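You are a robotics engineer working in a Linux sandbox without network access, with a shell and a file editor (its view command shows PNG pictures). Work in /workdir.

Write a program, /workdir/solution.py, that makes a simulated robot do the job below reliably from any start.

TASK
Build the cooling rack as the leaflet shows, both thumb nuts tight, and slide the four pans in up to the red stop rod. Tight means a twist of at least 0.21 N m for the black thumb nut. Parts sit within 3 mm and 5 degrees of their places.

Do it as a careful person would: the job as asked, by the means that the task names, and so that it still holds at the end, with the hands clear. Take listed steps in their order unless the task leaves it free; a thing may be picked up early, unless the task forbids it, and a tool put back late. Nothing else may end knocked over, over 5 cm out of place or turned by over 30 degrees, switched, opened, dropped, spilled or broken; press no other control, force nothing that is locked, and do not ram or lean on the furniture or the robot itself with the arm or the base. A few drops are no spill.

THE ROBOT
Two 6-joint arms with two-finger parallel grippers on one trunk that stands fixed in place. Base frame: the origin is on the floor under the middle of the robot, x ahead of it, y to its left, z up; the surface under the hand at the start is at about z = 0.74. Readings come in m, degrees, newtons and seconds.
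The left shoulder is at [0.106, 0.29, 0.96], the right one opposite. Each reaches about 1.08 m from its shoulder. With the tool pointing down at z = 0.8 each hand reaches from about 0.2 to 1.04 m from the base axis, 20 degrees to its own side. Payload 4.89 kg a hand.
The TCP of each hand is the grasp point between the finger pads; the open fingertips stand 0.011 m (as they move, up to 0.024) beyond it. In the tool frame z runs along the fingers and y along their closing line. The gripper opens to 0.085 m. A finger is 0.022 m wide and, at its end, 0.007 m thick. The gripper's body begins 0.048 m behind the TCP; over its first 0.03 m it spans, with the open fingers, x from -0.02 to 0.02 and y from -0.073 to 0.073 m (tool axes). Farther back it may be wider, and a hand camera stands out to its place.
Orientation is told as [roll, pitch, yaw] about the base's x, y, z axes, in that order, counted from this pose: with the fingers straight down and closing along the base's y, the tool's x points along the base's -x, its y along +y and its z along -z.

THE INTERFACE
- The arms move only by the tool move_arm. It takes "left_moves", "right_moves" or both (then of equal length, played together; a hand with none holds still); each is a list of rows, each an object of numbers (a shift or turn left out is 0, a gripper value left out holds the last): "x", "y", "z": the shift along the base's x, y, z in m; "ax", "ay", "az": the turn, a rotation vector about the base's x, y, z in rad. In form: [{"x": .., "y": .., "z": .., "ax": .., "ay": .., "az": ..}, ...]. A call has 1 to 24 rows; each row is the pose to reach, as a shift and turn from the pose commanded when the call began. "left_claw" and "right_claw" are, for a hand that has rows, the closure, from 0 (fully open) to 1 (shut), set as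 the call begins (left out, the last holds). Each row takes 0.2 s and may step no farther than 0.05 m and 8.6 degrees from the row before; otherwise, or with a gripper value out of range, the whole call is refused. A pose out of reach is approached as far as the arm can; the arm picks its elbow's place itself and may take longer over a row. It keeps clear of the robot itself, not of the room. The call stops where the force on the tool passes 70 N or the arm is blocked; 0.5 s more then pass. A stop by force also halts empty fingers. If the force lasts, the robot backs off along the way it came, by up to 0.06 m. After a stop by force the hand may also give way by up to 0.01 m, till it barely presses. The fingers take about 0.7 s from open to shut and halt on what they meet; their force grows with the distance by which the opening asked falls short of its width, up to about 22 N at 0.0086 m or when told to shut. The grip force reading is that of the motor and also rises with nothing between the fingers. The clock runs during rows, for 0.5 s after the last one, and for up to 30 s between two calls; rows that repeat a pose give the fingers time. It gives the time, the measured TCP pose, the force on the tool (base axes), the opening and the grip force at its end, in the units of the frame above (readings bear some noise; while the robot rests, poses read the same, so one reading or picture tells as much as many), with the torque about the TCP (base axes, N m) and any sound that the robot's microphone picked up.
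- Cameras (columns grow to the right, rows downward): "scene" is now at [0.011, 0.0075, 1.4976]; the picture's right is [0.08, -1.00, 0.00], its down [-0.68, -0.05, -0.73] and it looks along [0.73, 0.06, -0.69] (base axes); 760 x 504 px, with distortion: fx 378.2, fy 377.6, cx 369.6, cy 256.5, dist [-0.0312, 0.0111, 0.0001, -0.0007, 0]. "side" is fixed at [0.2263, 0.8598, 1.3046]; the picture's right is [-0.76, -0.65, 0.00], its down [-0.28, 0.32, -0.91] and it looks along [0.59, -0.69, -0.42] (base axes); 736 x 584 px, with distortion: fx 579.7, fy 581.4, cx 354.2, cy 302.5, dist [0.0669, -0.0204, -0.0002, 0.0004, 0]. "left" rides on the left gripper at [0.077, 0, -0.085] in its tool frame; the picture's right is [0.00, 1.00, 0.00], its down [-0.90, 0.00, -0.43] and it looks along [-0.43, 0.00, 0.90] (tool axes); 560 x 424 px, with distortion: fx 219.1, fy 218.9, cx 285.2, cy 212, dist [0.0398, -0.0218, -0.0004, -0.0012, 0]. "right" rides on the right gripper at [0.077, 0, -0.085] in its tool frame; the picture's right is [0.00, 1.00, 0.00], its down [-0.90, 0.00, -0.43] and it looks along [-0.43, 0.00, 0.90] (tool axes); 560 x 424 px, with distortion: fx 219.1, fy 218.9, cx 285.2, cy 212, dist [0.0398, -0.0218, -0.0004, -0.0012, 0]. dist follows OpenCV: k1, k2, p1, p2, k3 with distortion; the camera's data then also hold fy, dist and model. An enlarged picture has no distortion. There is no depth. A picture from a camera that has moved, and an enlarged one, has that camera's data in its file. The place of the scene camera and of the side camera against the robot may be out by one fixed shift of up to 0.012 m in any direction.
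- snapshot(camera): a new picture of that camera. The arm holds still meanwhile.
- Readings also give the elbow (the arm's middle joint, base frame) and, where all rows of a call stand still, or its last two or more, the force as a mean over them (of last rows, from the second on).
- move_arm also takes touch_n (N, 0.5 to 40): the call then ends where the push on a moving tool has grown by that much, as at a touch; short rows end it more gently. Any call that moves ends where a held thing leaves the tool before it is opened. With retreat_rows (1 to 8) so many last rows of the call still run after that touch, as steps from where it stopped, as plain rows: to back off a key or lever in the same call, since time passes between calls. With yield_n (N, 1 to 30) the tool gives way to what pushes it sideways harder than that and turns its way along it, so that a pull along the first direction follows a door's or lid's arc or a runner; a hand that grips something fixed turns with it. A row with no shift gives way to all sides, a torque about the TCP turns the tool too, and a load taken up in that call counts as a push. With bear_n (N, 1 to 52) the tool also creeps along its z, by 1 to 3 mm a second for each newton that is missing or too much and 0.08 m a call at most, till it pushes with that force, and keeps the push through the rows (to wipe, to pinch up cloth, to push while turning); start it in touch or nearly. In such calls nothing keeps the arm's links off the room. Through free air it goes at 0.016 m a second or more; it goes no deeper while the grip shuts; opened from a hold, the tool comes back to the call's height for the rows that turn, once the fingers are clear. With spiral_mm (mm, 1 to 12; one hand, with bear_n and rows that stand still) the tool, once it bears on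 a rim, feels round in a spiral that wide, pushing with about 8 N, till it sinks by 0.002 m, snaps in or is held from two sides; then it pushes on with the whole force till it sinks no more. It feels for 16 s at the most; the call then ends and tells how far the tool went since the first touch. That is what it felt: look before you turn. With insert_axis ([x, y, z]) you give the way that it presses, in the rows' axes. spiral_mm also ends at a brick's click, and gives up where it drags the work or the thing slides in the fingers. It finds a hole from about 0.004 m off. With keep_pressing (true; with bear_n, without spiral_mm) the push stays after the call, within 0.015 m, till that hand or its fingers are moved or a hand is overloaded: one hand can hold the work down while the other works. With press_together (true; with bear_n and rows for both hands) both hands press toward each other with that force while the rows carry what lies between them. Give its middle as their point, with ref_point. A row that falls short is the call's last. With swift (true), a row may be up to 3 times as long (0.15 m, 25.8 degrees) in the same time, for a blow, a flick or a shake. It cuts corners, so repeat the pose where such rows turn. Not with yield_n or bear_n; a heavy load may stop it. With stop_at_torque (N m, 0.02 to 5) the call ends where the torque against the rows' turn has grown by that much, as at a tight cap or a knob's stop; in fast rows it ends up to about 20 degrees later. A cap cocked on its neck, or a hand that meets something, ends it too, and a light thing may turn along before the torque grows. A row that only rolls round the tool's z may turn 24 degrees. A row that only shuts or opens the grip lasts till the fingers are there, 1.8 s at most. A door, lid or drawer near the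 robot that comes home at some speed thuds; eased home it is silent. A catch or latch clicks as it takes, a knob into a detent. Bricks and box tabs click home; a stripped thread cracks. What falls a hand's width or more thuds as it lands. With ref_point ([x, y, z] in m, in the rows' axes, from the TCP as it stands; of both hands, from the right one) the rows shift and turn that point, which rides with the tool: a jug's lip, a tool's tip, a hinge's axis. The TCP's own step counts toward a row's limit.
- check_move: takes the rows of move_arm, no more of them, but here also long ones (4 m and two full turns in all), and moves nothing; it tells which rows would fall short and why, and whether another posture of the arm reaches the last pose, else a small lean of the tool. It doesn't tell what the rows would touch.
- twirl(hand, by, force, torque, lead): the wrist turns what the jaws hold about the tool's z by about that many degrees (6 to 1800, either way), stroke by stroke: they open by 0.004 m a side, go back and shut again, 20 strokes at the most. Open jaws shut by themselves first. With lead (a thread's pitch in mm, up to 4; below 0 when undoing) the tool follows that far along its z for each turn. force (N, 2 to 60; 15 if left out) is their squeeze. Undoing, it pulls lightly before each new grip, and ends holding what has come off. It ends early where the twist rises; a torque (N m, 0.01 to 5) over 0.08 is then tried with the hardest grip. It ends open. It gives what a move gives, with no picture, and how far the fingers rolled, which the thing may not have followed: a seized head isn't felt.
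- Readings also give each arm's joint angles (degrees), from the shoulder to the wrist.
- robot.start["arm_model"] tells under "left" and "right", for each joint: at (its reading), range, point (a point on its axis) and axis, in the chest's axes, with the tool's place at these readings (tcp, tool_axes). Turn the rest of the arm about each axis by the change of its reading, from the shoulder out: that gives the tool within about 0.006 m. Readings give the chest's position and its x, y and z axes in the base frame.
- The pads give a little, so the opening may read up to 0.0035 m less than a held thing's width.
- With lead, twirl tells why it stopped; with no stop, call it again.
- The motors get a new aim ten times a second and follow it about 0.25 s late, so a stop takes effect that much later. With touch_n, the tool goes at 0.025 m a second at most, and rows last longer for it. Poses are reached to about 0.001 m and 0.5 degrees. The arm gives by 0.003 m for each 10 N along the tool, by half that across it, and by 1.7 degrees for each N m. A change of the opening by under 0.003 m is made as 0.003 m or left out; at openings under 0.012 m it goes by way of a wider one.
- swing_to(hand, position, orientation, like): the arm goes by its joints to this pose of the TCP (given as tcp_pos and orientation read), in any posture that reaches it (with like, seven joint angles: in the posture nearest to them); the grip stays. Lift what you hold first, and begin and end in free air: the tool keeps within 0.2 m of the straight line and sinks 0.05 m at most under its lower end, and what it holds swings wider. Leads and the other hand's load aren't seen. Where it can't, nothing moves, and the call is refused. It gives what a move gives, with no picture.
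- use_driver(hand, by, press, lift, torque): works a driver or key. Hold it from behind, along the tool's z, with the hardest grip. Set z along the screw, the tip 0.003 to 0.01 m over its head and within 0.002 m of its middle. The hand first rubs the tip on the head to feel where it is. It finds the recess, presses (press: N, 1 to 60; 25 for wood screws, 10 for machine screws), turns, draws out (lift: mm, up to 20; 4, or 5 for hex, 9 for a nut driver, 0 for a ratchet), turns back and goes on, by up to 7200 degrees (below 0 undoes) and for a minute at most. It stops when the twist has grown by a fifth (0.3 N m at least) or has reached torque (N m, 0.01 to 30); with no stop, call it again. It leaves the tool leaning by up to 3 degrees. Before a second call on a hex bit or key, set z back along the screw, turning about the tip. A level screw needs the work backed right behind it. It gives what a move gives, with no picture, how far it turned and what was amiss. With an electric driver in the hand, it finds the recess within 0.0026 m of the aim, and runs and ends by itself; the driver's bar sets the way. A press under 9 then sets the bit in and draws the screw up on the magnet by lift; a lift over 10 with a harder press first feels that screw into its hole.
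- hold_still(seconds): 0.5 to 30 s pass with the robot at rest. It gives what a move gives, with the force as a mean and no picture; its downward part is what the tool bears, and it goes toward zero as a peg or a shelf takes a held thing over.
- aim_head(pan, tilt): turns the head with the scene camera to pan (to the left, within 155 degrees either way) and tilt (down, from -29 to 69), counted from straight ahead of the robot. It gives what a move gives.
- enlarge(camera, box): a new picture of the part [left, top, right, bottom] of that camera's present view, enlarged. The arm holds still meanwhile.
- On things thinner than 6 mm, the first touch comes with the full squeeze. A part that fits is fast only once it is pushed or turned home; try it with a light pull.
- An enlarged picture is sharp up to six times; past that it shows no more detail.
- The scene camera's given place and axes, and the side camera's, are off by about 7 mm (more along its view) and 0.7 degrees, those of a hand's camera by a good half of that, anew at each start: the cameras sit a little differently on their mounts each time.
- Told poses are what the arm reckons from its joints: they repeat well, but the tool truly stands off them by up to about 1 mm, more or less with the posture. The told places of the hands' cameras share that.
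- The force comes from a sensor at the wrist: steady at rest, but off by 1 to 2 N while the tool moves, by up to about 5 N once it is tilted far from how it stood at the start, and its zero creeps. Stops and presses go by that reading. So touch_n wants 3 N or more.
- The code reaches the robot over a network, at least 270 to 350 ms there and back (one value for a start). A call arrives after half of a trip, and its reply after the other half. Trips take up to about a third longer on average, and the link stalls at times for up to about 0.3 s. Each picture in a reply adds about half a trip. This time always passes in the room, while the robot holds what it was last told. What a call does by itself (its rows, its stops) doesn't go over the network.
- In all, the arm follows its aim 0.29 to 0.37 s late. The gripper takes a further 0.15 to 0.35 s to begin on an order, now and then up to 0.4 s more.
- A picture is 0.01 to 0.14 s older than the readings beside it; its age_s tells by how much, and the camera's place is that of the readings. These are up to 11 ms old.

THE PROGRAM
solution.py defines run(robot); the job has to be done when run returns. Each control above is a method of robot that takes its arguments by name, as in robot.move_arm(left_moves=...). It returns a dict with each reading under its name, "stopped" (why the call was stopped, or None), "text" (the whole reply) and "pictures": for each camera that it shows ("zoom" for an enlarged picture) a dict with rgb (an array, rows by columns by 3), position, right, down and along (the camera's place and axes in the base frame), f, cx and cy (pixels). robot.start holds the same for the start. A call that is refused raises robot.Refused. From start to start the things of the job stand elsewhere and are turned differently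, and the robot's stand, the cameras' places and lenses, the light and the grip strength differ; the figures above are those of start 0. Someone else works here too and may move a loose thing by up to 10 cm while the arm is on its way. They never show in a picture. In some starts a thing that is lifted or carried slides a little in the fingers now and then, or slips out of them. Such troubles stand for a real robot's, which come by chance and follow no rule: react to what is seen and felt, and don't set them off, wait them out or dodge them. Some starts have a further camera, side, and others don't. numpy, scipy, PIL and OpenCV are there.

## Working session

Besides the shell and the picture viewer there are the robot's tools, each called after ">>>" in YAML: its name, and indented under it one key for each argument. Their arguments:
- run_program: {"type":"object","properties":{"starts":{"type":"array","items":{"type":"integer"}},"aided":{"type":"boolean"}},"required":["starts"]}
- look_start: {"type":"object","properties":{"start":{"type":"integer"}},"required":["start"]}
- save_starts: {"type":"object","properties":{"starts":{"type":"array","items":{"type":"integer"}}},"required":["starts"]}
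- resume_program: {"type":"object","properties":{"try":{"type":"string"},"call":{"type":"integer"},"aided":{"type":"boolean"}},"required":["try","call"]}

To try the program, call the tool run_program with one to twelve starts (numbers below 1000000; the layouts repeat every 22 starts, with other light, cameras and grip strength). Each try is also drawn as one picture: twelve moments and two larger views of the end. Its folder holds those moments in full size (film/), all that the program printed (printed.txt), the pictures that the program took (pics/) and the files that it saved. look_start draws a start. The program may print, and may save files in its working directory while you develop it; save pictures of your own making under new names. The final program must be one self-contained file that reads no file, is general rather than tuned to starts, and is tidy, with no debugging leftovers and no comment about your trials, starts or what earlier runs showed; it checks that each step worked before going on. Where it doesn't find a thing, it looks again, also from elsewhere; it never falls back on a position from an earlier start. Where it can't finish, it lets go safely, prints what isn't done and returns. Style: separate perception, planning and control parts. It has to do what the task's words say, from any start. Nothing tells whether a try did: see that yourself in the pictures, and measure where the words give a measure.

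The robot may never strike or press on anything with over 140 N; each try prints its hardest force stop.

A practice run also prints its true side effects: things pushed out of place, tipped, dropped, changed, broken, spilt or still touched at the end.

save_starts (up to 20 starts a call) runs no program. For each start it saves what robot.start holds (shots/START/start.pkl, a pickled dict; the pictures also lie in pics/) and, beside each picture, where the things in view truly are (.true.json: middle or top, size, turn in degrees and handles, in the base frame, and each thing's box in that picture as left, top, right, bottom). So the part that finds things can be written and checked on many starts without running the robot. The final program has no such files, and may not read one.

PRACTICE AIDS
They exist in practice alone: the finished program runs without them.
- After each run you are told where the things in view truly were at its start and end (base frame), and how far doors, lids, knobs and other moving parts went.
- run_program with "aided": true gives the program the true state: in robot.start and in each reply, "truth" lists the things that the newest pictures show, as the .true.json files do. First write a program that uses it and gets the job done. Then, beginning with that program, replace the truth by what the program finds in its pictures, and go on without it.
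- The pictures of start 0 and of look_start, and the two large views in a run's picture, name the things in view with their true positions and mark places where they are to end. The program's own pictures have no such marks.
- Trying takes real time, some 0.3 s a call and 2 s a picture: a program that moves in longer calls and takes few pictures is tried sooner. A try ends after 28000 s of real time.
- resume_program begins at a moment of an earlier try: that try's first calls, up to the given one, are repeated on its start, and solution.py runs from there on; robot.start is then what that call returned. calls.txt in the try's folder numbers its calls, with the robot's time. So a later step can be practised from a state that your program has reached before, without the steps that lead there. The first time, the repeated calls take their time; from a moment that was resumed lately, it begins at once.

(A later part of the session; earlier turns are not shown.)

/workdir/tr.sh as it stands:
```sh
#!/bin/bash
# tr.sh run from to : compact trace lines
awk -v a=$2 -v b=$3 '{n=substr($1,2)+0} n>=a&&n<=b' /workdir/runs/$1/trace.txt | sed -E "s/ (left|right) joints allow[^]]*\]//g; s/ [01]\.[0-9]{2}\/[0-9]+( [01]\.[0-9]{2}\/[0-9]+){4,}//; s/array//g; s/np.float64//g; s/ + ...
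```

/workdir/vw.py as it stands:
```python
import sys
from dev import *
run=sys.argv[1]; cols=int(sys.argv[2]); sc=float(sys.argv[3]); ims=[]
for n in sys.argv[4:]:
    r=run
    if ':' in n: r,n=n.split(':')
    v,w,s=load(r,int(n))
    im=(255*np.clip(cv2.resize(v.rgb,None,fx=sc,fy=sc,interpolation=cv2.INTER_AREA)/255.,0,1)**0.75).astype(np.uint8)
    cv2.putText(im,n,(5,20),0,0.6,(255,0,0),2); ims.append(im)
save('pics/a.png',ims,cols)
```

>>> run_program:
  starts: [30,31,32,33,34,35,36,37,38,39,40,41]

```text
start 30: the program ran to its end; ended at 929 s after 400 calls; force stops 0; side effects: none; picture: runs/020_start30/film.png
truly, at the start (base frame, m): side frame middle [0.833, 0.399, 0.857], turned -90.0 degrees; side frame middle [0.834, 0.339, 0.857], turned -90.0 degrees; red stop rod middle [0.714, 0.369, 0.838], turned 0.0 degrees; wooden top bar middle [0.733, -0.464, 0.754], turned 171.0 degrees; black bun pan middle [0.708, -0.292, 0.75], turned -93.0 degrees; silver bun pan middle [0.869, -0.297, 0.75], turned -83.0 degrees; black bun pan middle [0.905, 0.203, 0.75], turned -88.0 degrees; silver bun pan middle [0.7, 0.199, 0.75], turned -89.0 degrees; black thumb nut middle [0.908, -0.459, 0.747], turned -71.0 degrees; black thumb nut middle [0.742, -0.574, 0.747], turned 19.0 degrees
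truly, at the end (base frame, m): side frame middle [0.86, 0.044, 0.855], turned -90.0 degrees; side frame middle [0.86, -0.144, 0.855], turned 90.0 degrees; red stop rod middle [0.933, -0.05, 0.836], turned -29.0 degrees; wooden top bar middle [0.86, -0.05, 0.959], turned -89.0 degrees; black bun pan middle [0.86, -0.05, 0.8], turned -90.0 degrees; silver bun pan middle [0.861, -0.05, 0.914], turned -90.0 degrees; black bun pan middle [0.861, -0.05, 0.876], turned -90.0 degrees; silver bun pan middle [0.861, -0.05, 0.838], turned -90.0 degrees; black thumb nut middle [0.86, -0.15, 0.96], turned 1.0 degrees; black thumb nut middle [0.86, 0.05, 0.96], turned 59.0 degrees
[225 501s] The right thumb nut is tight at 0.35 N m.
[330 756s] The left thumb nut is tight at 0.34 N m.
[400 929s] The rack is built and the four pans are in.
real 1186 cpu 47

start 31: the program ran to its end; ended at 1025 s after 433 calls; force stops 0; side effects: none; picture: runs/020_start31/film.png
truly, at the start (base frame, m): side frame middle [0.906, 0.371, 0.857], turned -109.0 degrees; side frame middle [0.886, 0.314, 0.857], turned -109.0 degrees; red stop rod middle [0.783, 0.382, 0.838], turned -19.0 degrees; wooden top bar middle [0.781, -0.622, 0.754], turned -176.0 degrees; black bun pan middle [0.727, -0.295, 0.75], turned -91.0 degrees; silver bun pan middle [0.915, -0.342, 0.75], turned -11.0 degrees; black bun pan middle [0.98, 0.166, 0.75], turned -7.0 degrees; silver bun pan middle [0.748, 0.125, 0.75], turned -88.0 degrees; black thumb nut middle [0.852, -0.549, 0.747], turned -120.0 degrees; black thumb nut middle [0.933, -0.496, 0.747], turned -3.0 degrees; wooden frame holder middle [0.863, 0.355, 0.751], turned -109.0 degrees
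truly, at the end (base frame, m): side frame middle [0.91, -0.006, 0.855], turned -90.0 degrees; side frame middle [0.91, -0.194, 0.855], turned 90.0 degrees; red stop rod middle [0.983, -0.1, 0.836], turned -75.0 degrees; wooden top bar middle [0.91, -0.1, 0.959], turned -90.0 degrees; black bun pan middle [0.912, -0.1, 0.8], turned -90.0 degrees; silver bun pan middle [0.911, -0.098, 0.838], turned -90.0 degrees; black bun pan middle [0.911, -0.099, 0.876], turned -90.0 degrees; silver bun pan middle [0.912, -0.1, 0.914], turned -90.0 degrees; black thumb nut middle [0.91, 0.0, 0.96], turned -96.0 degrees; black thumb nut middle [0.91, -0.2, 0.96], turned -8.0 degrees
[220 533s] The right thumb nut is tight at 0.35 N m.
[340 794s] The left thumb nut is tight at 0.35 N m.
[433 1024s] The rack is built and the four pans are in.
real 1293 cpu 45

start 32: the program ran to its end; ended at 903 s after 389 calls; force stops 0; side effects: none; picture: runs/020_start32/film.png
truly, at the start (base frame, m): side frame middle [0.91, 0.42, 0.857], turned -108.0 degrees; side frame middle [0.892, 0.363, 0.857], turned -108.0 degrees; red stop rod middle [0.787, 0.429, 0.838], turned -18.0 degrees; wooden top bar middle [0.867, -0.445, 0.754], turned -10.0 degrees; black bun pan middle [0.702, -0.269, 0.75], turned -90.0 degrees; silver bun pan middle [0.891, -0.288, 0.75], turned 167.0 degrees; black bun pan middle [0.958, 0.202, 0.75], turned -94.0 degrees; silver bun pan middle [0.766, 0.194, 0.75], turned 177.0 degrees; black thumb nut middle [0.668, -0.479, 0.747], turned -118.0 degrees; black thumb nut middle [0.859, -0.525, 0.747], turned -61.0 degrees; blue rack base middle [0.87, -0.05, 0.75], turned -90.0 degrees; wooden frame holder middle [0.868, 0.403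, 0.751], turned -108.0 degrees
truly, at the end (base frame, m): side frame middle [0.86, 0.044, 0.855], turned -90.0 degrees; side frame middle [0.86, -0.144, 0.855], turned 90.0 degrees; red stop rod middle [0.933, -0.05, 0.836], turned -29.0 degrees; wooden top bar middle [0.86, -0.05, 0.959], turned 91.0 degrees; black bun pan middle [0.862, -0.049, 0.8], turned -90.0 degrees; silver bun pan middle [0.862, -0.049, 0.838], turned 90.0 degrees; black bun pan middle [0.861, -0.049, 0.876], turned -90.0 degrees; silver bun pan middle [0.861, -0.05, 0.914], turned -90.0 degrees; black thumb nut middle [0.86, 0.05, 0.96], turned -80.0 degrees; black thumb nut middle [0.86, -0.15, 0.96], turned 9.0 degrees
[199 451s] The right thumb nut is tight at 0.32 N m.
[304 695s] The left thumb nut is tight at 0.35 N m.
[329 756s] Trying again: the pan is not seen in the fingers as it should be.
[389 902s] The rack is built and the four pans are in.
real 1124 cpu 41

start 33: the program ran to its end; ended at 765 s after 309 calls; force stops 0; side effects: none; picture: runs/020_start33/film.png
truly, at the start (base frame, m): side frame middle [0.9, 0.517, 0.857], turned -77.0 degrees; side frame middle [0.913, 0.459, 0.857], turned -77.0 degrees; red stop rod middle [0.789, 0.463, 0.838], turned 13.0 degrees; wooden top bar middle [0.825, -0.385, 0.754], turned -5.0 degrees; black bun pan middle [0.691, -0.188, 0.75], turned 87.0 degrees; silver bun pan middle [0.895, -0.244, 0.75], turned -87.0 degrees; black bun pan middle [0.95, 0.276, 0.75], turned -59.0 degrees; silver bun pan middle [0.739, 0.288, 0.75], turned -88.0 degrees; black thumb nut middle [0.864, -0.444, 0.747], turned -179.0 degrees; black thumb nut middle [0.885, -0.497, 0.747], turned -24.0 degrees
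truly, at the end (base frame, m): side frame middle [0.86, 0.094, 0.855], turned -90.0 degrees; side frame middle [0.86, -0.094, 0.855], turned 90.0 degrees; red stop rod middle [0.933, 0.0, 0.836], turned 4.0 degrees; wooden top bar middle [0.86, 0.0, 0.959], turned 90.0 degrees; black bun pan middle [0.691, -0.188, 0.75], turned 87.0 degrees; silver bun pan middle [0.895, -0.244, 0.75], turned -87.0 degrees; black bun pan middle [0.95, 0.276, 0.75], turned -59.0 degrees; silver bun pan middle [0.739, 0.288, 0.75], turned -88.0 degrees; black thumb nut middle [0.937, -0.021, 0.769], turned 164.0 degrees; black thumb nut middle [0.86, -0.1, 0.96], turned 46.0 degrees
[79 210s] Trying again: the frame sits 3.2 mm off its place.
[137 348s] Trying again: the bar slipped out of the fingers.
[149 372s] Trying again: the bar slipped out of the fingers.
[161 396s] Trying again: the bar slipped out of the fingers.
[213 501s] Trying again: the nut is not seen in its place.
[292 692s] The right thumb nut is tight at 0.35 N m.
[295 698s] Trying again: no way was found to bring the nut to its place.
[297 698s] Trying again: no way was found to bring the nut to its place.
[299 698s] Trying again: no way was found to bring the nut to its place.
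[301 698s] Trying again: no way was found to bring the nut to its place.
[303 698s] Trying again: no way was found to bring the nut to its place.
[305 698s] Trying again: no way was found to bring the nut to its place.
[307 698s] Trying again: no way was found to bring the nut to its place.
[309 698s] Giving up: no way was found to bring the nut to its place.
[309 698s] Not done: left thumb nut, lower black pan, lower silver pan, upper black pan, upper silver pan.
real 968 cpu 138

start 34: the program ran to its end; ended at 1133 s after 578 calls; force stops 0; side effects: none; picture: runs/020_start34/film.png
truly, at the start (base frame, m): side frame middle [0.87, 0.365, 0.857], turned -82.0 degrees; side frame middle [0.878, 0.305, 0.857], turned -82.0 degrees; red stop rod middle [0.755, 0.319, 0.838], turned 8.0 degrees; wooden top bar middle [0.664, -0.606, 0.754], turned 102.0 degrees; black bun pan middle [0.691, -0.4, 0.75], turned 178.0 degrees; silver bun pan middle [0.934, -0.36, 0.75], turned -127.0 degrees; black bun pan middle [0.875, 0.17, 0.75], turned 0.0 degrees; silver bun pan middle [0.693, 0.106, 0.75], turned 85.0 degrees; black thumb nut middle [0.797, -0.54, 0.747], turned 156.0 degrees; black thumb nut middle [0.762, -0.268, 0.747], turned -57.0 degrees; blue rack base middle [0.87, -0.1, 0.75], turned -90.0 degrees
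truly, at the end (base frame, m): side frame middle [0.86, -0.006, 0.855], turned -90.0 degrees; side frame middle [0.86, -0.194, 0.855], turned 90.0 degrees; red stop rod middle [0.933, -0.1, 0.836], turned -43.0 degrees; wooden top bar middle [0.86, -0.1, 0.959], turned -89.0 degrees; black bun pan middle [0.862, -0.1, 0.8], turned -90.0 degrees; silver bun pan middle [0.861, -0.1, 0.914], turned -90.0 degrees; black bun pan middle [0.861, -0.1, 0.876], turned 90.0 degrees; silver bun pan middle [0.862, -0.1, 0.838], turned 90.0 degrees; black thumb nut middle [0.86, -0.001, 0.96], turned -126.0 degrees; black thumb nut middle [0.86, -0.2, 0.96], turned 11.0 degrees
[189 437s] The right thumb nut is tight at 0.41 N m.
[407 795s] Trying again: the nut took 0.08 N m and sits 1.9 mm off its place.
[506 954s] The left thumb nut is tight at 0.32 N m.
[578 1132s] The rack is built and the four pans are in.
real 1427 cpu 45

start 35: the program ran to its end; ended at 1020 s after 416 calls; force stops 0; side effects: none; picture: runs/020_start35/film.png
truly, at the start (base frame, m): side frame middle [0.798, 0.435, 0.857], turned -89.0 degrees; side frame middle [0.799, 0.375, 0.857], turned -89.0 degrees; red stop rod middle [0.678, 0.403, 0.838], turned 1.0 degrees; wooden top bar middle [0.743, -0.432, 0.754], turned 8.0 degrees; black bun pan middle [0.676, -0.252, 0.75], turned -85.0 degrees; silver bun pan middle [0.89, -0.287, 0.75], turned -91.0 degrees; black bun pan middle [0.933, 0.202, 0.75], turned -84.0 degrees; silver bun pan middle [0.685, 0.107, 0.75], turned -76.0 degrees; black thumb nut middle [0.768, -0.555, 0.747], turned 92.0 degrees; black thumb nut middle [0.842, -0.541, 0.747], turned -1.0 degrees; wooden frame holder middle [0.763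, 0.405, 0.751], turned -89.0 degrees
truly, at the end (base frame, m): side frame middle [0.963, 0.114, 0.868], turned -114.0 degrees; side frame middle [0.773, 0.104, 0.856], turned 4.0 degrees; red stop rod middle [0.935, -0.05, 0.836], turned -47.0 degrees; wooden top bar middle [0.86, 0.113, 0.965], turned 5.0 degrees; black bun pan middle [0.676, -0.252, 0.75], turned -85.0 degrees; silver bun pan middle [1.082, 0.128, 0.775], turned -123.0 degrees; black bun pan middle [0.985, 0.163, 0.75], turned -102.0 degrees; silver bun pan middle [0.737, 0.174, 0.75], turned -93.0 degrees; black thumb nut middle [0.958, 0.122, 0.973], turned 14.0 degrees; black thumb nut middle [0.76, 0.106, 0.96], turned -10.0 degrees
[185 439s] The right thumb nut is tight at 0.36 N m.
[197 464s] Trying again: the nut slipped out of the fingers.
[325 779s] Trying again: the nut took 0.34 N m and sits 3.9 mm off its place.
[327 782s] Trying again: the nut is not on its stud.
[345 818s] Trying again: the rack is no longer where it was seen.
[367 868s] Trying again: the nut no longer lies as it was seen.
[384 919s] Trying again: the nut no longer lies as it was seen.
[395 955s] Trying again: the nut no longer lies as it was seen.
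[415 1013s] Giving up: the nut no longer lies as it was seen.
[416 1020s] Not done: left thumb nut, lower black pan, lower silver pan, upper black pan, upper silver pan.
real 1449 cpu 176

start 36: the program ran to its end; ended at 905 s after 376 calls; force stops 0; side effects: none; picture: runs/020_start36/film.png
truly, at the start (base frame, m): side frame middle [0.902, 0.446, 0.857], turned -74.0 degrees; side frame middle [0.918, 0.388, 0.857], turned -74.0 degrees; red stop rod middle [0.794, 0.385, 0.838], turned 16.0 degrees; wooden top bar middle [0.918, -0.46, 0.754], turned -171.0 degrees; black bun pan middle [0.707, -0.292, 0.75], turned -87.0 degrees; silver bun pan middle [0.916, -0.276, 0.75], turned -172.0 degrees; black bun pan middle [0.915, 0.229, 0.75], turned 1.0 degrees; silver bun pan middle [0.684, 0.109, 0.75], turned -98.0 degrees; black thumb nut middle [0.735, -0.504, 0.747], turned -70.0 degrees; black thumb nut middle [0.967, -0.523, 0.747], turned 178.0 degrees
truly, at the end (base frame, m): side frame middle [0.86, 0.044, 0.855], turned -90.0 degrees; side frame middle [0.86, -0.144, 0.855], turned 90.0 degrees; red stop rod middle [0.933, -0.05, 0.836], turned 4.0 degrees; wooden top bar middle [0.859, -0.05, 0.959], turned -90.0 degrees; black bun pan middle [0.861, -0.05, 0.876], turned -90.0 degrees; silver bun pan middle [0.86, -0.05, 0.914], turned 90.0 degrees; black bun pan middle [0.861, -0.05, 0.8], turned 90.0 degrees; silver bun pan middle [0.861, -0.05, 0.838], turned -90.0 degrees; black thumb nut middle [0.86, -0.15, 0.96], turned 1.0 degrees; black thumb nut middle [0.86, 0.05, 0.96], turned -155.0 degrees
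[184 435s] The right thumb nut is tight at 0.36 N m.
[289 689s] The left thumb nut is tight at 0.35 N m.
[376 905s] The rack is built and the four pans are in.
real 1098 cpu 44

start 37: the program ran to its end; ended at 858 s after 356 calls; force stops 0; side effects: none; picture: runs/020_start37/film.png
truly, at the start (base frame, m): side frame middle [0.928, 0.361, 0.857], turned -96.0 degrees; side frame middle [0.922, 0.302, 0.857], turned -96.0 degrees; red stop rod middle [0.806, 0.345, 0.838], turned -6.0 degrees; wooden top bar middle [0.859, -0.543, 0.754], turned 3.0 degrees; black bun pan middle [0.686, -0.249, 0.75], turned 105.0 degrees; silver bun pan middle [0.896, -0.349, 0.75], turned -104.0 degrees; black bun pan middle [0.892, 0.148, 0.75], turned -83.0 degrees; silver bun pan middle [0.707, 0.142, 0.75], turned -86.0 degrees; black thumb nut middle [0.773, -0.465, 0.747], turned 124.0 degrees; black thumb nut middle [0.775, -0.61, 0.747], turned -172.0 degrees; blue rack base middle [0.87, -0.1, 0.75], turned -90.0 degrees
truly, at the end (base frame, m): side frame middle [0.86, -0.006, 0.855], turned -90.0 degrees; side frame middle [0.86, -0.194, 0.855], turned 90.0 degrees; red stop rod middle [0.933, -0.1, 0.836], turned -14.0 degrees; wooden top bar middle [0.86, -0.099, 0.959], turned 90.0 degrees; black bun pan middle [0.86, -0.099, 0.8], turned 90.0 degrees; silver bun pan middle [0.861, -0.1, 0.838], turned -90.0 degrees; black bun pan middle [0.86, -0.1, 0.876], turned -90.0 degrees; silver bun pan middle [0.861, -0.1, 0.914], turned -90.0 degrees; black thumb nut middle [0.86, -0.2, 0.96], turned -150.0 degrees; black thumb nut middle [0.86, 0.0, 0.96], turned -84.0 degrees
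[184 444s] The right thumb nut is tight at 0.36 N m.
[286 684s] The left thumb nut is tight at 0.36 N m.
[356 858s] The rack is built and the four pans are in.
real 1051 cpu 43

start 38: the program ran to its end; ended at 1166 s after 473 calls; force stops 0; side effects: none; picture: runs/020_start38/film.png
truly, at the start (base frame, m): side frame middle [0.819, 0.359, 0.857], turned -59.0 degrees; side frame middle [0.85, 0.308, 0.857], turned -59.0 degrees; red stop rod middle [0.731, 0.273, 0.838], turned 31.0 degrees; wooden top bar middle [0.787, -0.544, 0.754], turned 1.0 degrees; black bun pan middle [0.763, -0.395, 0.75], turned -95.0 degrees; silver bun pan middle [0.968, -0.418, 0.75], turned -89.0 degrees; black bun pan middle [0.983, 0.096, 0.75], turned -94.0 degrees; silver bun pan middle [0.746, 0.094, 0.75], turned -94.0 degrees; black thumb nut middle [0.794, -0.718, 0.747], turned 39.0 degrees; black thumb nut middle [0.892, -0.6, 0.747], turned 42.0 degrees; wooden frame holder middle [0.804, 0.316, 0.751], turned -59.0 degrees
truly, at the end (base frame, m): side frame middle [0.91, -0.056, 0.855], turned -90.0 degrees; side frame middle [0.911, -0.244, 0.855], turned 90.0 degrees; red stop rod middle [0.983, -0.15, 0.836], turned -13.0 degrees; wooden top bar middle [0.91, -0.149, 0.959], turned 91.0 degrees; black bun pan middle [0.911, -0.15, 0.8], turned -90.0 degrees; silver bun pan middle [0.912, -0.149, 0.914], turned -90.0 degrees; black bun pan middle [0.912, -0.15, 0.876], turned -90.0 degrees; silver bun pan middle [0.912, -0.15, 0.838], turned -90.0 degrees; black thumb nut middle [0.911, -0.05, 0.96], turned 69.0 degrees; black thumb nut middle [0.91, -0.25, 0.96], turned -8.0 degrees
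[118 298s] Trying again: the fingers did not close on the nut.
[132 330s] Trying again: the nut slipped out of the fingers.
[253 647s] The right thumb nut is tight at 0.35 N m.
[385 948s] The left thumb nut is tight at 0.32 N m.
[473 1166s] The rack is built and the four pans are in.
real 1479 cpu 58

start 39: the program ran to its end; ended at 905 s after 385 calls; force stops 0; side effects: none; picture: runs/020_start39/film.png
truly, at the start (base frame, m): side frame middle [0.821, 0.391, 0.857], turned -107.0 degrees; side frame middle [0.803, 0.334, 0.857], turned -107.0 degrees; red stop rod middle [0.697, 0.398, 0.838], turned -17.0 degrees; wooden top bar middle [0.79, -0.508, 0.754], turned 21.0 degrees; black bun pan middle [0.693, -0.292, 0.75], turned -101.0 degrees; silver bun pan middle [0.893, -0.343, 0.75], turned 172.0 degrees; black bun pan middle [0.959, 0.172, 0.75], turned -1.0 degrees; silver bun pan middle [0.685, 0.172, 0.75], turned -87.0 degrees; black thumb nut middle [0.64, -0.532, 0.747], turned 78.0 degrees; black thumb nut middle [0.842, -0.607, 0.747], turned 81.0 degrees; wooden frame holder middle [0.779, 0.373, 0.751], turned -107.0 degrees
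truly, at the end (base frame, m): side frame middle [0.86, -0.006, 0.855], turned -90.0 degrees; side frame middle [0.86, -0.194, 0.855], turned 90.0 degrees; red stop rod middle [0.933, -0.1, 0.836], turned -75.0 degrees; wooden top bar middle [0.86, -0.101, 0.959], turned 91.0 degrees; black bun pan middle [0.861, -0.099, 0.8], turned -90.0 degrees; silver bun pan middle [0.861, -0.099, 0.838], turned 90.0 degrees; black bun pan middle [0.862, -0.099, 0.876], turned 90.0 degrees; silver bun pan middle [0.861, -0.099, 0.914], turned -90.0 degrees; black thumb nut middle [0.86, -0.2, 0.96], turned -175.0 degrees; black thumb nut middle [0.86, 0.0, 0.96], turned 167.0 degrees
[191 442s] The right thumb nut is tight at 0.34 N m.
[304 706s] The left thumb nut is tight at 0.35 N m.
[385 905s] The rack is built and the four pans are in.
real 1158 cpu 43

start 40: the program ran to its end; ended at 938 s after 400 calls; force stops 0; side effects: none; picture: runs/020_start40/film.png
truly, at the start (base frame, m): side frame middle [0.888, 0.537, 0.857], turned -106.0 degrees; side frame middle [0.871, 0.48, 0.857], turned -106.0 degrees; red stop rod middle [0.764, 0.543, 0.838], turned -16.0 degrees; wooden top bar middle [0.711, -0.249, 0.754], turned -143.0 degrees; black bun pan middle [0.688, -0.026, 0.75], turned -88.0 degrees; silver bun pan middle [0.91, -0.214, 0.75], turned 95.0 degrees; black bun pan middle [1.011, 0.295, 0.75], turned -33.0 degrees; silver bun pan middle [0.694, 0.28, 0.75], turned -96.0 degrees; black thumb nut middle [0.794, -0.525, 0.747], turned 73.0 degrees; black thumb nut middle [0.865, -0.41, 0.747], turned -122.0 degrees
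truly, at the end (base frame, m): side frame middle [0.86, 0.144, 0.855], turned -90.0 degrees; side frame middle [0.86, -0.044, 0.855], turned 90.0 degrees; red stop rod middle [0.933, 0.05, 0.836], turned -45.0 degrees; wooden top bar middle [0.859, 0.051, 0.959], turned -90.0 degrees; black bun pan middle [0.861, 0.049, 0.8], turned -90.0 degrees; silver bun pan middle [0.86, 0.05, 0.914], turned 90.0 degrees; black bun pan middle [0.861, 0.051, 0.876], turned -90.0 degrees; silver bun pan middle [0.862, 0.05, 0.838], turned -90.0 degrees; black thumb nut middle [0.86, 0.15, 0.96], turned 100.0 degrees; black thumb nut middle [0.86, -0.05, 0.96], turned -70.0 degrees
[234 548s] The right thumb nut is tight at 0.36 N m.
[308 722s] The left thumb nut is tight at 0.36 N m.
[400 937s] The rack is built and the four pans are in.
real 1162 cpu 45

start 41: the program ran to its end; ended at 930 s after 414 calls; force stops 0; side effects: none; picture: runs/020_start41/film.png
truly, at the start (base frame, m): side frame middle [0.764, 0.476, 0.857], turned -91.0 degrees; side frame middle [0.763, 0.416, 0.857], turned -91.0 degrees; red stop rod middle [0.644, 0.449, 0.838], turned -1.0 degrees; wooden top bar middle [0.716, -0.462, 0.754], turned 34.0 degrees; black bun pan middle [0.702, -0.245, 0.75], turned -91.0 degrees; silver bun pan middle [0.945, -0.205, 0.75], turned 0.0 degrees; black bun pan middle [0.943, 0.266, 0.75], turned 83.0 degrees; silver bun pan middle [0.674, 0.175, 0.75], turned 91.0 degrees; black thumb nut middle [0.806, -0.219, 0.747], turned -176.0 degrees; black thumb nut middle [0.952, -0.39, 0.747], turned 37.0 degrees; wooden frame holder middle [0.729, 0.447, 0.751], turned -91.0 degrees
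truly, at the end (base frame, m): side frame middle [0.86, 0.094, 0.855], turned -90.0 degrees; side frame middle [0.86, -0.094, 0.855], turned 90.0 degrees; red stop rod middle [0.933, 0.0, 0.836], turned -59.0 degrees; wooden top bar middle [0.86, 0.0, 0.959], turned 90.0 degrees; black bun pan middle [0.861, 0.0, 0.8], turned -90.0 degrees; silver bun pan middle [0.86, 0.001, 0.914], turned -90.0 degrees; black bun pan middle [0.861, 0.0, 0.876], turned 90.0 degrees; silver bun pan middle [0.861, -0.001, 0.838], turned 90.0 degrees; black thumb nut middle [0.86, -0.1, 0.96], turned -121.0 degrees; black thumb nut middle [0.86, 0.1, 0.96], turned 49.0 degrees
[260 550s] The right thumb nut is tight at 0.35 N m.
[335 729s] The left thumb nut is tight at 0.34 N m.
[414 930s] The rack is built and the four pans are in.
real 1132 cpu 44
```

```bash
cd /workdir && mkdir -p keep/src020 && cp src/* keep/src020/; ./tr.sh 020_start35 196 326 . 150 | awk 'NR<40 || /stop_at/' | cut -c1-170 | head -90
```

```text
[196 462s] mv r 1 [0.7478 -0.2574 0.8026] [0.3 -22.0 4.6] F [-0.9 -1.1 -0.9] M [0.18 -0.18 0.03] w 0.04 0.1
[197 464s] mv r 6 [0.7251 -0.2593 0.8579] [0.3 -22.0 4.6] F [-0.2 0.0 -1.4] M [0.04 -0.13 -0.02] w 0.04 0.1
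[197 464s] install raised [0.84/1767 0.97/184 0.94/113 0.95/375 0.97/375 0.81/371 0.97/371 0.93/111 0.93/72]
[197 464s] ## Trying again: the nut slipped out of the fingers.
[197 464s] ===== left thumb nut
[198 468s] mv r 14 [0.3999 -0.7602 1.0005] [0.0 -0.4 0.0] F [0.3 0.0 -0.9] M [0.0 0.03 0.01] w 0.04 0.0
[201 468s] fit_fallen (nut 20 ([ 812 -336 745]) tilt 0 merit 0.73)
[201 468s] survey le[1119 -396 868] ba[870 -49 749] ho[763 405 749] nu[ 812 -336 745] pa[ 675 -252 749] pa[685 107 749] pa[933 202 749] pa[ 890 -286 7
[201 468s] next_leg ((8.3) right 2 seat) 
[202 478s] mv r 15 [0.8131 -0.3101 0.8222] [-0.3 -21.8 -89.9] F [-1.0 -0.6 -1.2] M [0.04 -0.19 0.08] w 0.04 0.1
[203 478s] locate (nut ([-0.5 0.6 0.5 0.2 -0.  -2. ])) 0.89/112 0.89/112 0.89/112
[204 482s] mv r 5 {touch_n: 6} [0.8131 -0.3331 0.7686] [0.3 -21.7 -91.6] F [-1.0 0.0 2.8] M [0.14 -0.22 0.09] w 0.04 0.3
[205 488s] mv r 1 [0.8135 -0.3324 0.7698] [0.8 -21.8 -91.8] F [-0.8 -0.6 4.2] M [0.16 -0.6 0.24] w 0.0328 40.2
[206 488s] regard (nut toolframe ([ 0.9 -2.4 0.5 0.5 -0.1 -0.2]) ([-0.5 -0.  0.7]) 0.89) 0.62/93 0.62/111 0.61/93 0.60/111
[207 492s] mv r 6 [0.8134 -0.3339 0.8028] [0.5 -21.9 -91.8] F [-1.0 0.4 0.8] M [-0.04 -0.4 0.13] w 0.0299 39.7
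[208 497s] mv r 17 [0.8283 -0.1921 1.0359] [0.2 -22.0 -47.9] F [-0.7 -1.5 -2.9] M [0.06 -0.18 0.1] w 0.0297 39.9
[209 501s] mv r 16 [0.8562 0.0507 1.0066] [0.3 -22.1 29.6] F [-0.7 -0.2 -2.0] M [0.04 -0.2 -0.02] w 0.0297 39.9
[210 501s] regard (nut toolframe ([-1.5 0.9 0.7 -0.7 -2.7 0.3]) ([-0.5 -0.  0.7]) 0.89)
[210 501s] rack_in [ 0.2 1.2 0. -0.1 -0. 0.2] 0.62/65
[211 504s] mv r 1 [0.8553 0.0504 1.0078] [-0.3 -19.2 30.4] F [-0.1 -0.1 -1.4] M [0.0 -0.09 -0.02] w 0.0297 39.9
[212 504s] regard (nut toolframe ([-0.  -0.  0.1 -0.2 -0.1 0.1]) ([-0.5 -0.  0.7]) 0.80)
[212 504s] rack_in [ 0.1 1.3 -0. -0. -0. 0.2] 0.61/64
[213 506s] mv r 1 {touch_n: 6} [0.8546 0.0507 0.9977] [-0.4 -19.2 30.4] F [-0.1 0.1 -1.9] M [0.0 -0.13 -0.01] w 0.0297 39.4
[214 509s] mv r 8 {touch_n: 4} [0.8555 0.0508 0.9886] [-0.4 -19.3 30.4] F [0.8 0.6 -0.6] M [-0.06 -0.11 -0.02] w 0.0297 39.7 stopped in row 8: the for
[215 511s] mv r 3 {touch_n: 11} [0.8557 0.0506 0.9885] [-0.3 -19.3 30.3] F [3.7 1.1 8.2] M [-0.13 -0.33 -0.03] w 0.0297 39.3
[216 513s] mv r 1 [0.8555 0.0508 0.9884] [-0.4 -19.3 30.3] F [-0.7 1.6 -0.7] M [-0.14 -0.01 -0.09] w 0.0411 1.4
[217 515s] mv r 6 [0.8371 0.0409 1.0392] [-0.1 -18.9 30.2] F [-0.1 0.1 -1.9] M [0.03 -0.11 -0.02] w 0.0407 0.0
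[218 515s] rack_in [ 1.1 1.7 0.1 0. -0. 0.5] 0.70/81
[218 515s] misfit (nut ([-0.4 -0.4 -0.3 -0.1 0.4 -0.5])) 0.99/111 0.70/81
[219 522s] mv r 21 [0.4004 -0.7595 0.9993] [0.2 0.1 0.1] F [-0.4 -0.4 -0.6] M [0.06 -0.06 0.0] w 0.0407 0.1
[220 527s] mv l 19 [0.8456 0.0568 1.0215] [0.2 -15.1 -25.2] F [-0.8 -1.1 -0.5] M [0.16 -0.13 0.05] w 0.04 0.0
[221 527s] rack_in [-0.2 1. -0.1 0. -0. 0.1] 0.68/343
[222 530s] mv l 3 {touch_n: 6} [0.8543 0.0541 0.9871] [0.2 -15.0 -25.2] F [-0.6 -1.7 0.1] M [0.26 -0.1 0.09] w 0.04 0.0
[223 531s] mv l 1 [0.8542 0.0541 0.9871] [0.2 -15.0 -25.2] F [-0.8 -1.4 -0.1] M [0.22 -0.12 0.08] w 0.04 0.0
[224 533s] mv l 5 {swift: True} [0.8557 0.0462 0.9879] [0.0 -15.0 45.0] F [0.6 -0.5 -0.4] M [0.11 0.03 0.05] w 0.04 0.0
[225 534s] mv l 1 [0.8555 0.0473 0.9882] [0.1 -15.1 45.0] F [1.3 -0.8 0.1] M [0.13 -0.01 0.04] w 0.0275 40.4
[226 542s] mv l 18 {swift: False stop_at_torque: 0.13} [0.8601 0.057 0.9875] [0.2 -15.1 -95.2] F [-0.6 -0.4 3.8] M [0.02 -0.29 0.1] w 0.0275 39.9
[227 543s] mv l 1 [0.8598 0.0567 0.9866] [0.2 -15.1 -95.3] F [-1.9 0.6 0.6] M [-0.07 -0.25 0.07] w 0.0405 0.0
[228 546s] mv l 9 {swift: True} [0.8552 0.0463 0.9869] [-0.2 -15.1 45.1] F [0.4 -0.8 -0.3] M [0.13 0.01 0.05] w 0.0405 0.0
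[230 555s] mv l 18 {swift: False stop_at_torque: 0.13} [0.86 0.0568 0.9864] [-0.2 -15.0 -94.8] F [-2.2 -0.5 0.6] M [0.05 -0.29 0.11] w 0.0279 39.7
[234 568s] mv l 18 {swift: False stop_at_torque: 0.13} [0.86 0.0574 0.9855] [0.0 -15.2 -95.0] F [-2.3 -0.8 0.8] M [-0.06 -0.34 0.11] w 0.0279 40.4
[238 580s] mv l 18 {swift: False stop_at_torque: 0.13} [0.8603 0.0571 0.9858] [-0.2 -15.1 -95.1] F [-2.9 -0.5 0.2] M [0.05 -0.31 0.11] w 0.0275 39.4
[242 592s] mv l 18 {swift: False stop_at_torque: 0.13} [0.8603 0.0568 0.9849] [0.0 -15.0 -95.2] F [-1.5 0.2 0.7] M [-0.04 -0.26 0.12] w 0.0273 39.9
[246 604s] mv l 18 {swift: False stop_at_torque: 0.13} [0.8604 0.0576 0.9853] [0.0 -15.1 -95.2] F [-1.0 -0.5 4.0] M [0.03 -0.25 0.13] w 0.026 39.6
[250 616s] mv l 18 {swift: False stop_at_torque: 0.13} [0.8606 0.0572 0.9842] [0.1 -15.0 -94.8] F [-1.7 -0.2 0.6] M [0.02 -0.32 0.13] w 0.026 40.0
[254 629s] mv l 18 {swift: False stop_at_torque: 0.13} [0.8605 0.0573 0.9841] [0.2 -15.0 -94.9] F [-1.5 0.2 0.8] M [-0.02 -0.31 0.11] w 0.026 40.1
[258 641s] mv l 18 {swift: False stop_at_torque: 0.13} [0.8602 0.0573 0.9834] [0.0 -14.9 -95.1] F [-1.2 -0.2 1.3] M [0.02 -0.3 0.09] w 0.026 39.7
[262 654s] mv l 18 {swift: False stop_at_torque: 0.13} [0.8601 0.0566 0.9826] [-0.1 -14.9 -95.1] F [-1.0 0.2 1.1] M [-0.04 -0.23 0.1] w 0.026 39.8
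[266 667s] mv l 18 {swift: False stop_at_torque: 0.13} [0.8603 0.0573 0.9824] [0.0 -15.1 -95.0] F [-1.1 -0.8 2.9] M [0.02 -0.27 0.11] w 0.026 39.8
[270 680s] mv l 18 {swift: False stop_at_torque: 0.13} [0.8607 0.0572 0.9814] [0.0 -15.0 -95.0] F [-0.9 -0.2 0.9] M [0.03 -0.25 0.1] w 0.026 40.2
[274 693s] mv l 18 {swift: False stop_at_torque: 0.13} [0.86 0.0567 0.9817] [0.2 -15.0 -95.0] F [-1.3 0.0 0.7] M [0.0 -0.2 0.08] w 0.026 39.1
[278 706s] mv l 18 {swift: False stop_at_torque: 0.13} [0.8601 0.0571 0.9808] [0.0 -14.9 -95.0] F [-1.9 -1.3 0.7] M [-0.04 -0.24 0.08] w 0.026 39.8
[282 719s] mv l 18 {swift: False stop_at_torque: 0.13} [0.8576 0.056 0.9811] [0.0 -14.8 -71.5] F [-2.1 -1.5 2.5] M [0.12 -0.11 0.01] w 0.026 39.8 stop
[303 751s] mv l 18 {swift: False stop_at_torque: 0.13} [0.8553 0.0543 0.9799] [0.5 -14.7 -51.2] F [-1.5 -2.6 0.3] M [0.23 -0.12 -0.03] w 0.026 39.8 st
```

View /workdir/runs/020_start35/film.png

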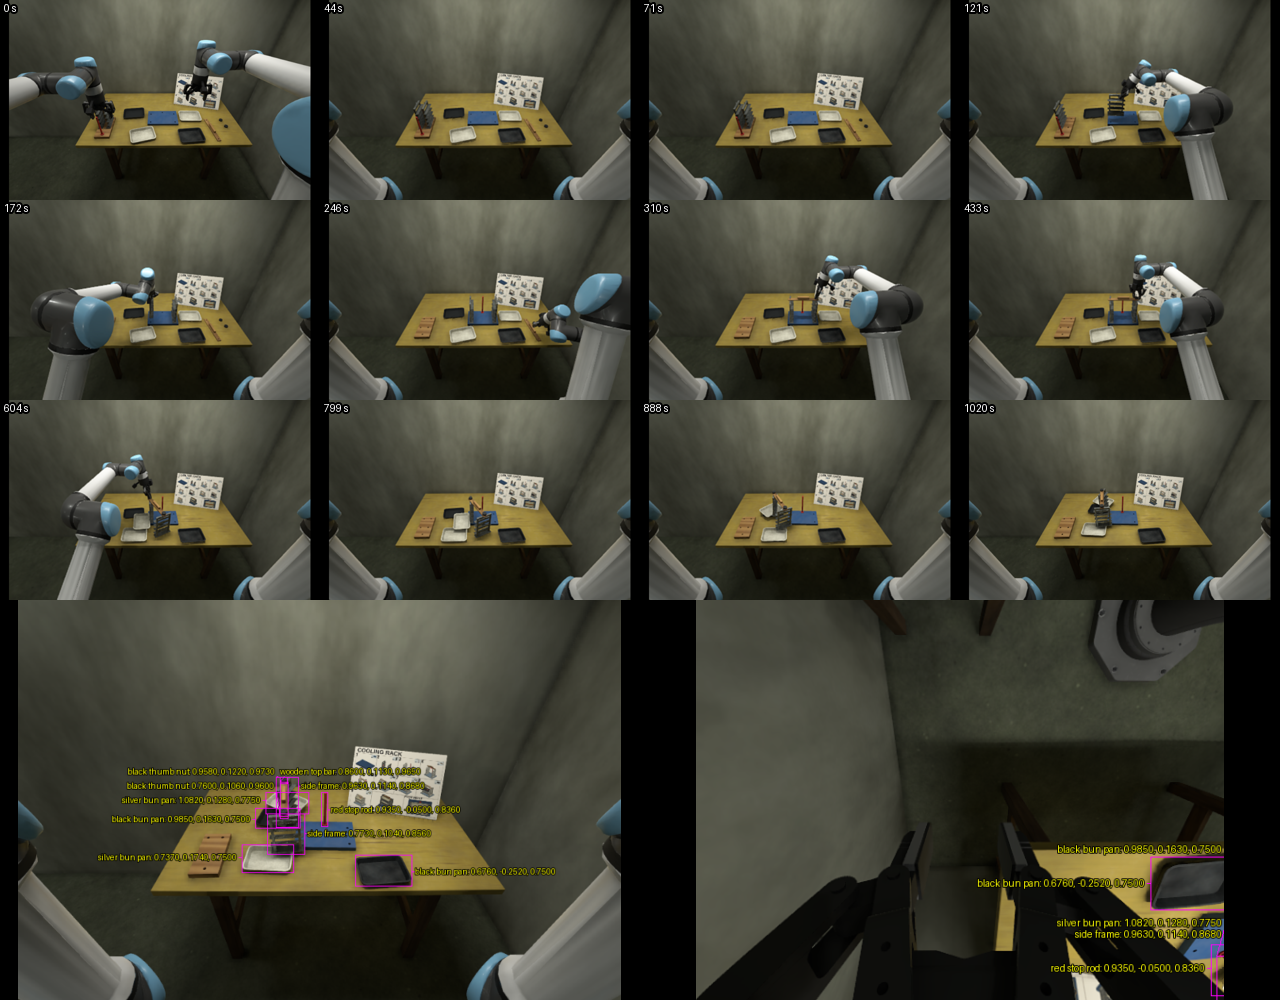

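```bash
cd /workdir; python vw.py 020_start35 3 0.9 201 203 206 210 218 221
```

```text
(no output)
```

View /workdir/pics/a.png

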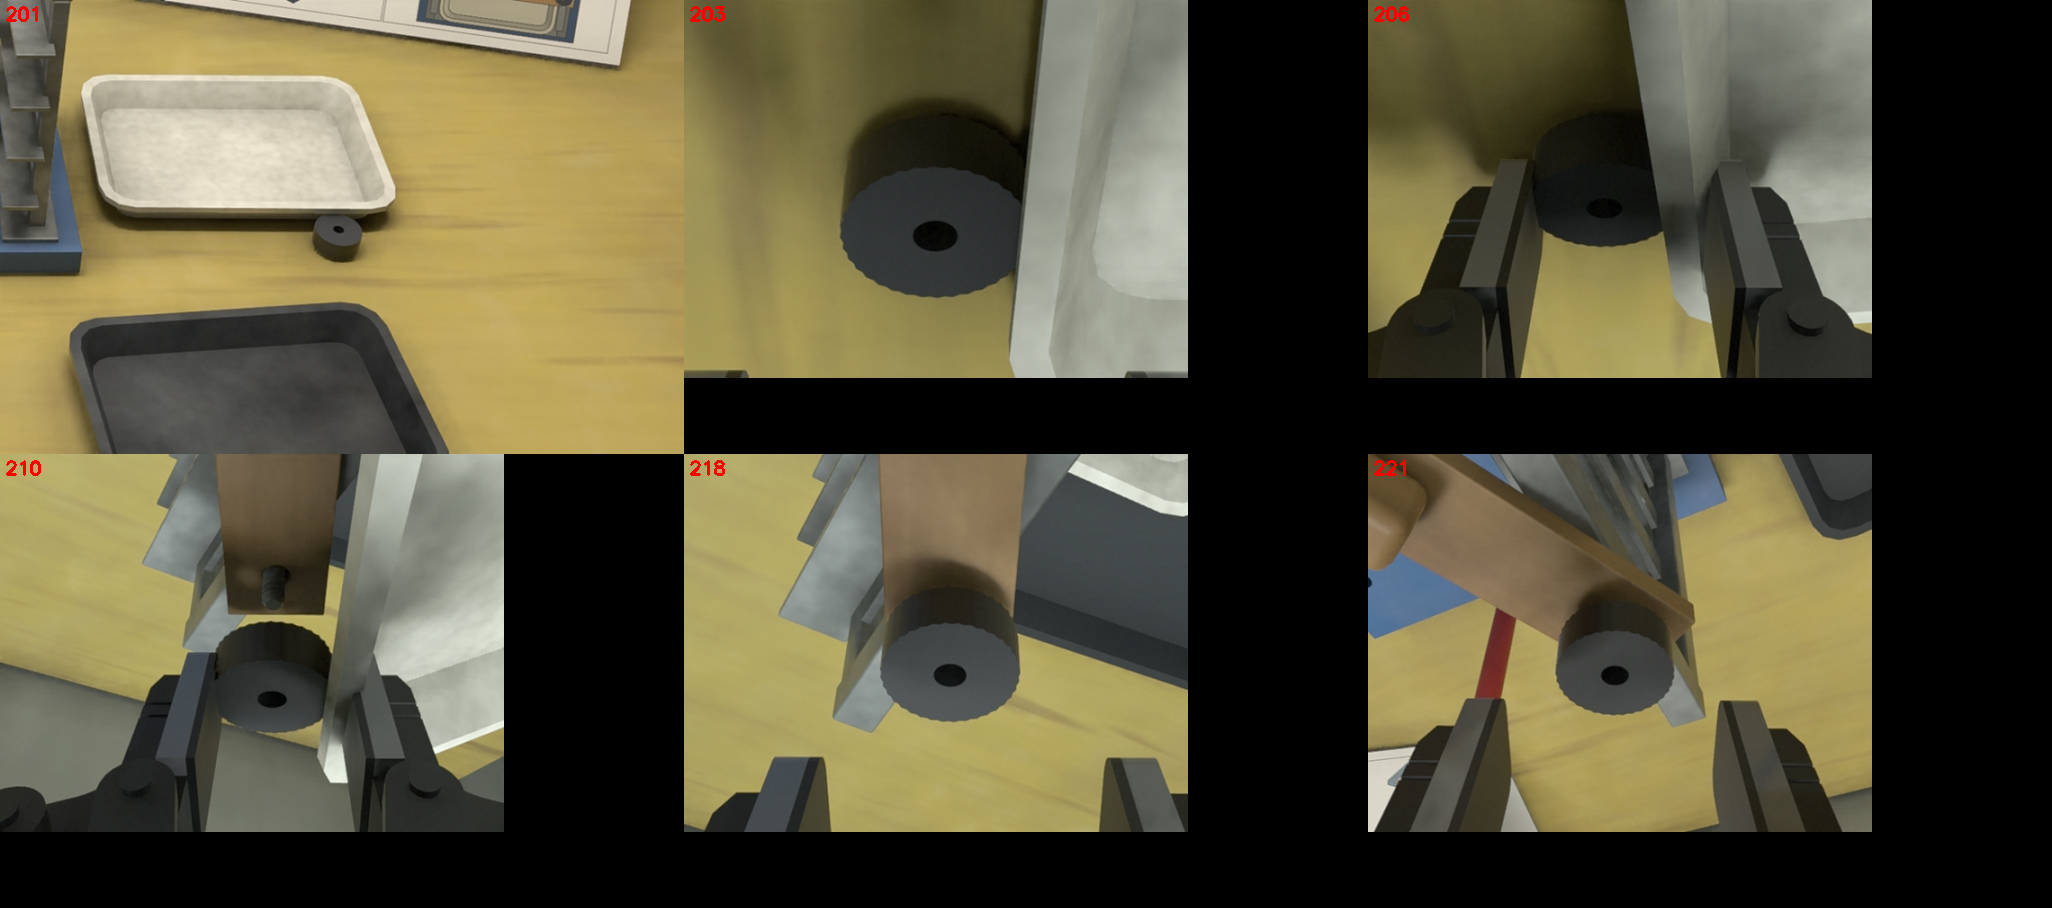

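```bash
cd /workdir && ./tr.sh 020_start33 203 213 . 170; ./tr.sh 020_start33 70 79 . 150;  ./tr.sh 020_start33 128 137 . 150;  ./tr.sh 020_start33 141 175 'locate|regard|left the|next_leg' 150; python vw.py 020_start33 3 0.8 $(ls runs/020_start33/v | grep -E '^(20[0-9]|21[0-3]|19[0-9])\.pkl' | sed 's/.pkl//' | sort -n | tail -6)
```

```text
[203 487s] mv r 1 [0.8591 -0.101 0.991] [0.0 -12.7 75.2] F [-0.6 0.0 -0.7] M [0.02 -0.1 -0.03] w 0.04 0.2 heard: thud
[204 489s] mv r 6 [0.8547 -0.1135 1.049] [0.0 -12.7 75.2] F [-0.6 0.1 -0.5] M [0.0 -0.1 -0.04] w 0.04 0.0
[206 493s] mv r 10 [0.739 -0.1208 1.1282] [-0.2 -50.2 10.1] F [-1.1 0.0 0.5] M [-0.05 -0.03 -0.07] w 0.04 0.0
[208 495s] mv r 4 [0.7479 -0.1781 1.1157] [0.4 -55.1 34.8] F [-1.6 -0.2 0.9] M [-0.09 -0.05 -0.12] w 0.04 0.0
[210 498s] mv r 3 [0.7885 -0.1313 1.1539] [-0.1 -34.9 25.1] F [-1.6 0.0 -0.3] M [-0.02 -0.21 -0.09] w 0.04 0.1
[212 501s] mv r 6 [0.7163 -0.0622 1.1041] [0.3 -59.9 -15.4] F [-0.7 -1.5 0.4] M [0.07 0.05 0.14] w 0.04 0.1
[213 501s] misfit raised [0.32/111 0.22/112 0.24/112 0.15/114 0.17/115 0.14/112 0.32/112 0.40/118 0.42/120]
[213 501s] install raised [0.32/111 0.22/112 0.24/112 0.15/114 0.17/115 0.14/112 0.32/112 0.40/118 0.42/120]
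[213 501s] ## Trying again: the nut is not seen in its place.
[213 501s] ===== right thumb nut
[70 183s] regard (frame toolframe ([-0.4 0.2 0.  0.2 0.2 -0.2]) ([-0.  -0.  0.1]) 0.98) 0.92/235
[71 187s] mv l 10 [0.8648 0.5172 0.99] [-0.2 -29.8 12.5] F [1.5 -0.2 -2.9] M [0.02 0.27 -0.01] w 0.0115 43.7
[72 192s] mv l 22 [0.8226 0.0993 0.9909] [0.6 -30.3 -0.3] F [1.2 -0.1 -2.5] M [0.02 0.27 0.0] w 0.0115 43.8
[73 192s] regard (frame toolframe ([-0.4 0.  0.5 0.2 0.2 0.1]) ([-0.  -0.  0.1]) 0.64)
[73 192s] rack_in [ 1.6 1.5 -0.7 0. 0. -0. ] 0.61/1004
[74 200s] mv l 4 {touch_n: 6} [0.8229 0.1008 0.9542] [0.6 -30.3 -0.3] F [1.2 -0.4 -2.6] M [0.04 0.27 0.03] w 0.0115 43.4
[75 202s] mv l 15 {touch_n: 4} [0.8224 0.101 0.9475] [0.6 -30.3 -0.3] F [0.7 0.0 -1.9] M [-0.03 0.19 -0.01] w 0.0115 43.8 stopped in row 8: the force 
[76 206s] mv l 10 {touch_n: 11} [0.8236 0.1008 0.9327] [0.3 -30.3 0.2] F [1.7 -2.1 4.0] M [0.04 0.19 -0.05] w 0.0115 44.1
[77 208s] mv l 1 [0.8233 0.1005 0.9328] [0.4 -30.4 0.2] F [0.4 -0.2 -0.8] M [0.01 0.0 0.0] w 0.0295 0.1
[78 210s] mv l 6 [0.7929 0.1005 0.9815] [0.4 -30.5 0.2] F [0.6 -0.6 -1.0] M [0.07 0.01 0.01] w 0.0295 0.1
[79 210s] rack_in [ 1.5 1.3 -0.6 0. 0. -0.1] 0.58/822
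[79 210s] misfit (frame ([ 1.5 -1.3 -2.5 -0.1 0.1 0.3])) 0.88/320 0.94/319 0.58/822
[79 210s] install raised [0.30/197 0.30/200 0.32/200 0.28/210 0.25/211 0.61/1004 0.88/320 0.94/319 0.58/822]
[79 210s] ## Trying again: the frame sits 3.2 mm off its place.
[79 210s] ===== left side frame
[128 326s] survey le[1141 -357 871] ba[867 0 752] ho[869 484 750] ba[ 825 -386 753] nu[ 885 -498 747] nu[ 864 -445 747] pa[ 691 -189 750] pa[737 289 7
[128 326s] next_leg ((1.3) right 1 seat) 
[129 333s] mv r 13 [0.7841 -0.3837 0.8282] [-0.2 -29.9 -4.4] F [-0.6 -1.0 0.2] M [0.09 -0.07 0.05] w 0.0355 0.1
[130 333s] locate (bar ([-0.4 1.3 -0.  -0.  -0.1 -0.1])) 0.86/181 0.86/181 0.87/181
[131 338s] mv r 5 {touch_n: 6} [0.8133 -0.3834 0.7766] [-0.2 -29.9 -4.4] F [-0.5 -1.1 0.2] M [0.1 -0.04 0.06] w 0.0355 0.1
[132 339s] mv r 1 [0.8132 -0.3833 0.7766] [-0.2 -29.9 -4.9] F [-0.8 -1.1 -0.5] M [0.09 -0.19 0.04] w 0.016 43.9
[133 339s] regard (bar toolframe ([ 0.3 0.1 0.1 -0.1 -0.2 -0.1]) ([ 0.1 0.  -0.1]) 0.99) 0.89/74
[134 342s] mv r 6 [0.8131 -0.3834 0.8122] [-0.2 -29.9 -4.9] F [-0.4 -0.6 -0.1] M [0.05 -0.04 0.0] w 0.0073 1.8
[135 343s] mv r 13 [0.8131 -0.3834 0.812] [-0.2 -29.9 -4.9] F [0.2 -0.6 -0.3] M [0.05 0.02 -0.01] w 0.0 35.9 stopped in row 1: the held thing left the
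[136 345s] mv r 1 [0.813 -0.3835 0.8119] [-0.2 -29.9 -4.9] F [-0.1 -0.7 -0.7] M [0.06 -0.06 0.01] w 0.036 0.0
[137 348s] mv r 6 [0.7833 -0.3805 0.8636] [-0.2 -29.9 -4.9] F [-0.4 -0.5 -0.1] M [0.04 -0.05 0.01] w 0.036 0.0
[137 348s] install raised [0.96/113 0.95/375 0.96/373 0.75/371 0.93/371 0.86/181 0.86/181 0.87/181 0.89/74]
[137 348s] ## Trying again: the bar slipped out of the fingers.
[137 348s] ===== top bar
[141 351s] next_leg ((1.3) right 1 seat) 
[143 359s] locate (bar ([-0.8 1.8 -0.  0.  -0.1 -0.1])) 0.92/181
[146 365s] regard (bar toolframe ([ 0.1 -0.3 0.  0.1 -0.2 -0.1]) ([-0. -0. 0.]) 1.00) 0.91/74
[147 368s] mv r 6 [0.813 -0.3846 0.8116] [-0.4 -30.0 -3.9] F [-1.5 -0.4 -0.8] M [0.02 -0.24 -0.01] w 0.0 35.7 stopped in row 6: the held thing left th
[153 376s] next_leg ((1.3) right 1 seat) 
[155 383s] locate (bar ([-0.7 2.2 0.  -0.  -0.1 -0.1])) 0.90/181 0.91/181 0.91/181
[158 389s] regard (bar toolframe ([ 0.5 -0.4 0.2 0.1 -0.1 -0.1]) ([ 0. 0. -0.]) 0.91) 0.84/74
[159 392s] mv r 6 [0.8131 -0.3857 0.8101] [-0.5 -30.0 -2.1] F [-0.8 -0.3 -0.4] M [0.0 -0.12 -0.01] w 0.0 35.6 stopped in row 6: the held thing left th
[165 400s] next_leg ((1.3) right 1 seat) 
[167 408s] locate (bar ([-0.8 1.8 -0.  0.  -0.1 -0.1])) 0.90/181 0.90/181 0.89/181
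[170 415s] regard (bar toolframe ([ 0.1 0.1 -0.  -0.  -0.2 0. ]) ([ 0.2 0.  -0.3]) 0.90) 0.89/74
[174 425s] regard (bar toolframe ([-0.4 -0.  -0.1 -0.1 0.3 -0. ]) ([ 0.2 0.  -0.3]) 0.95) 0.95/74
```

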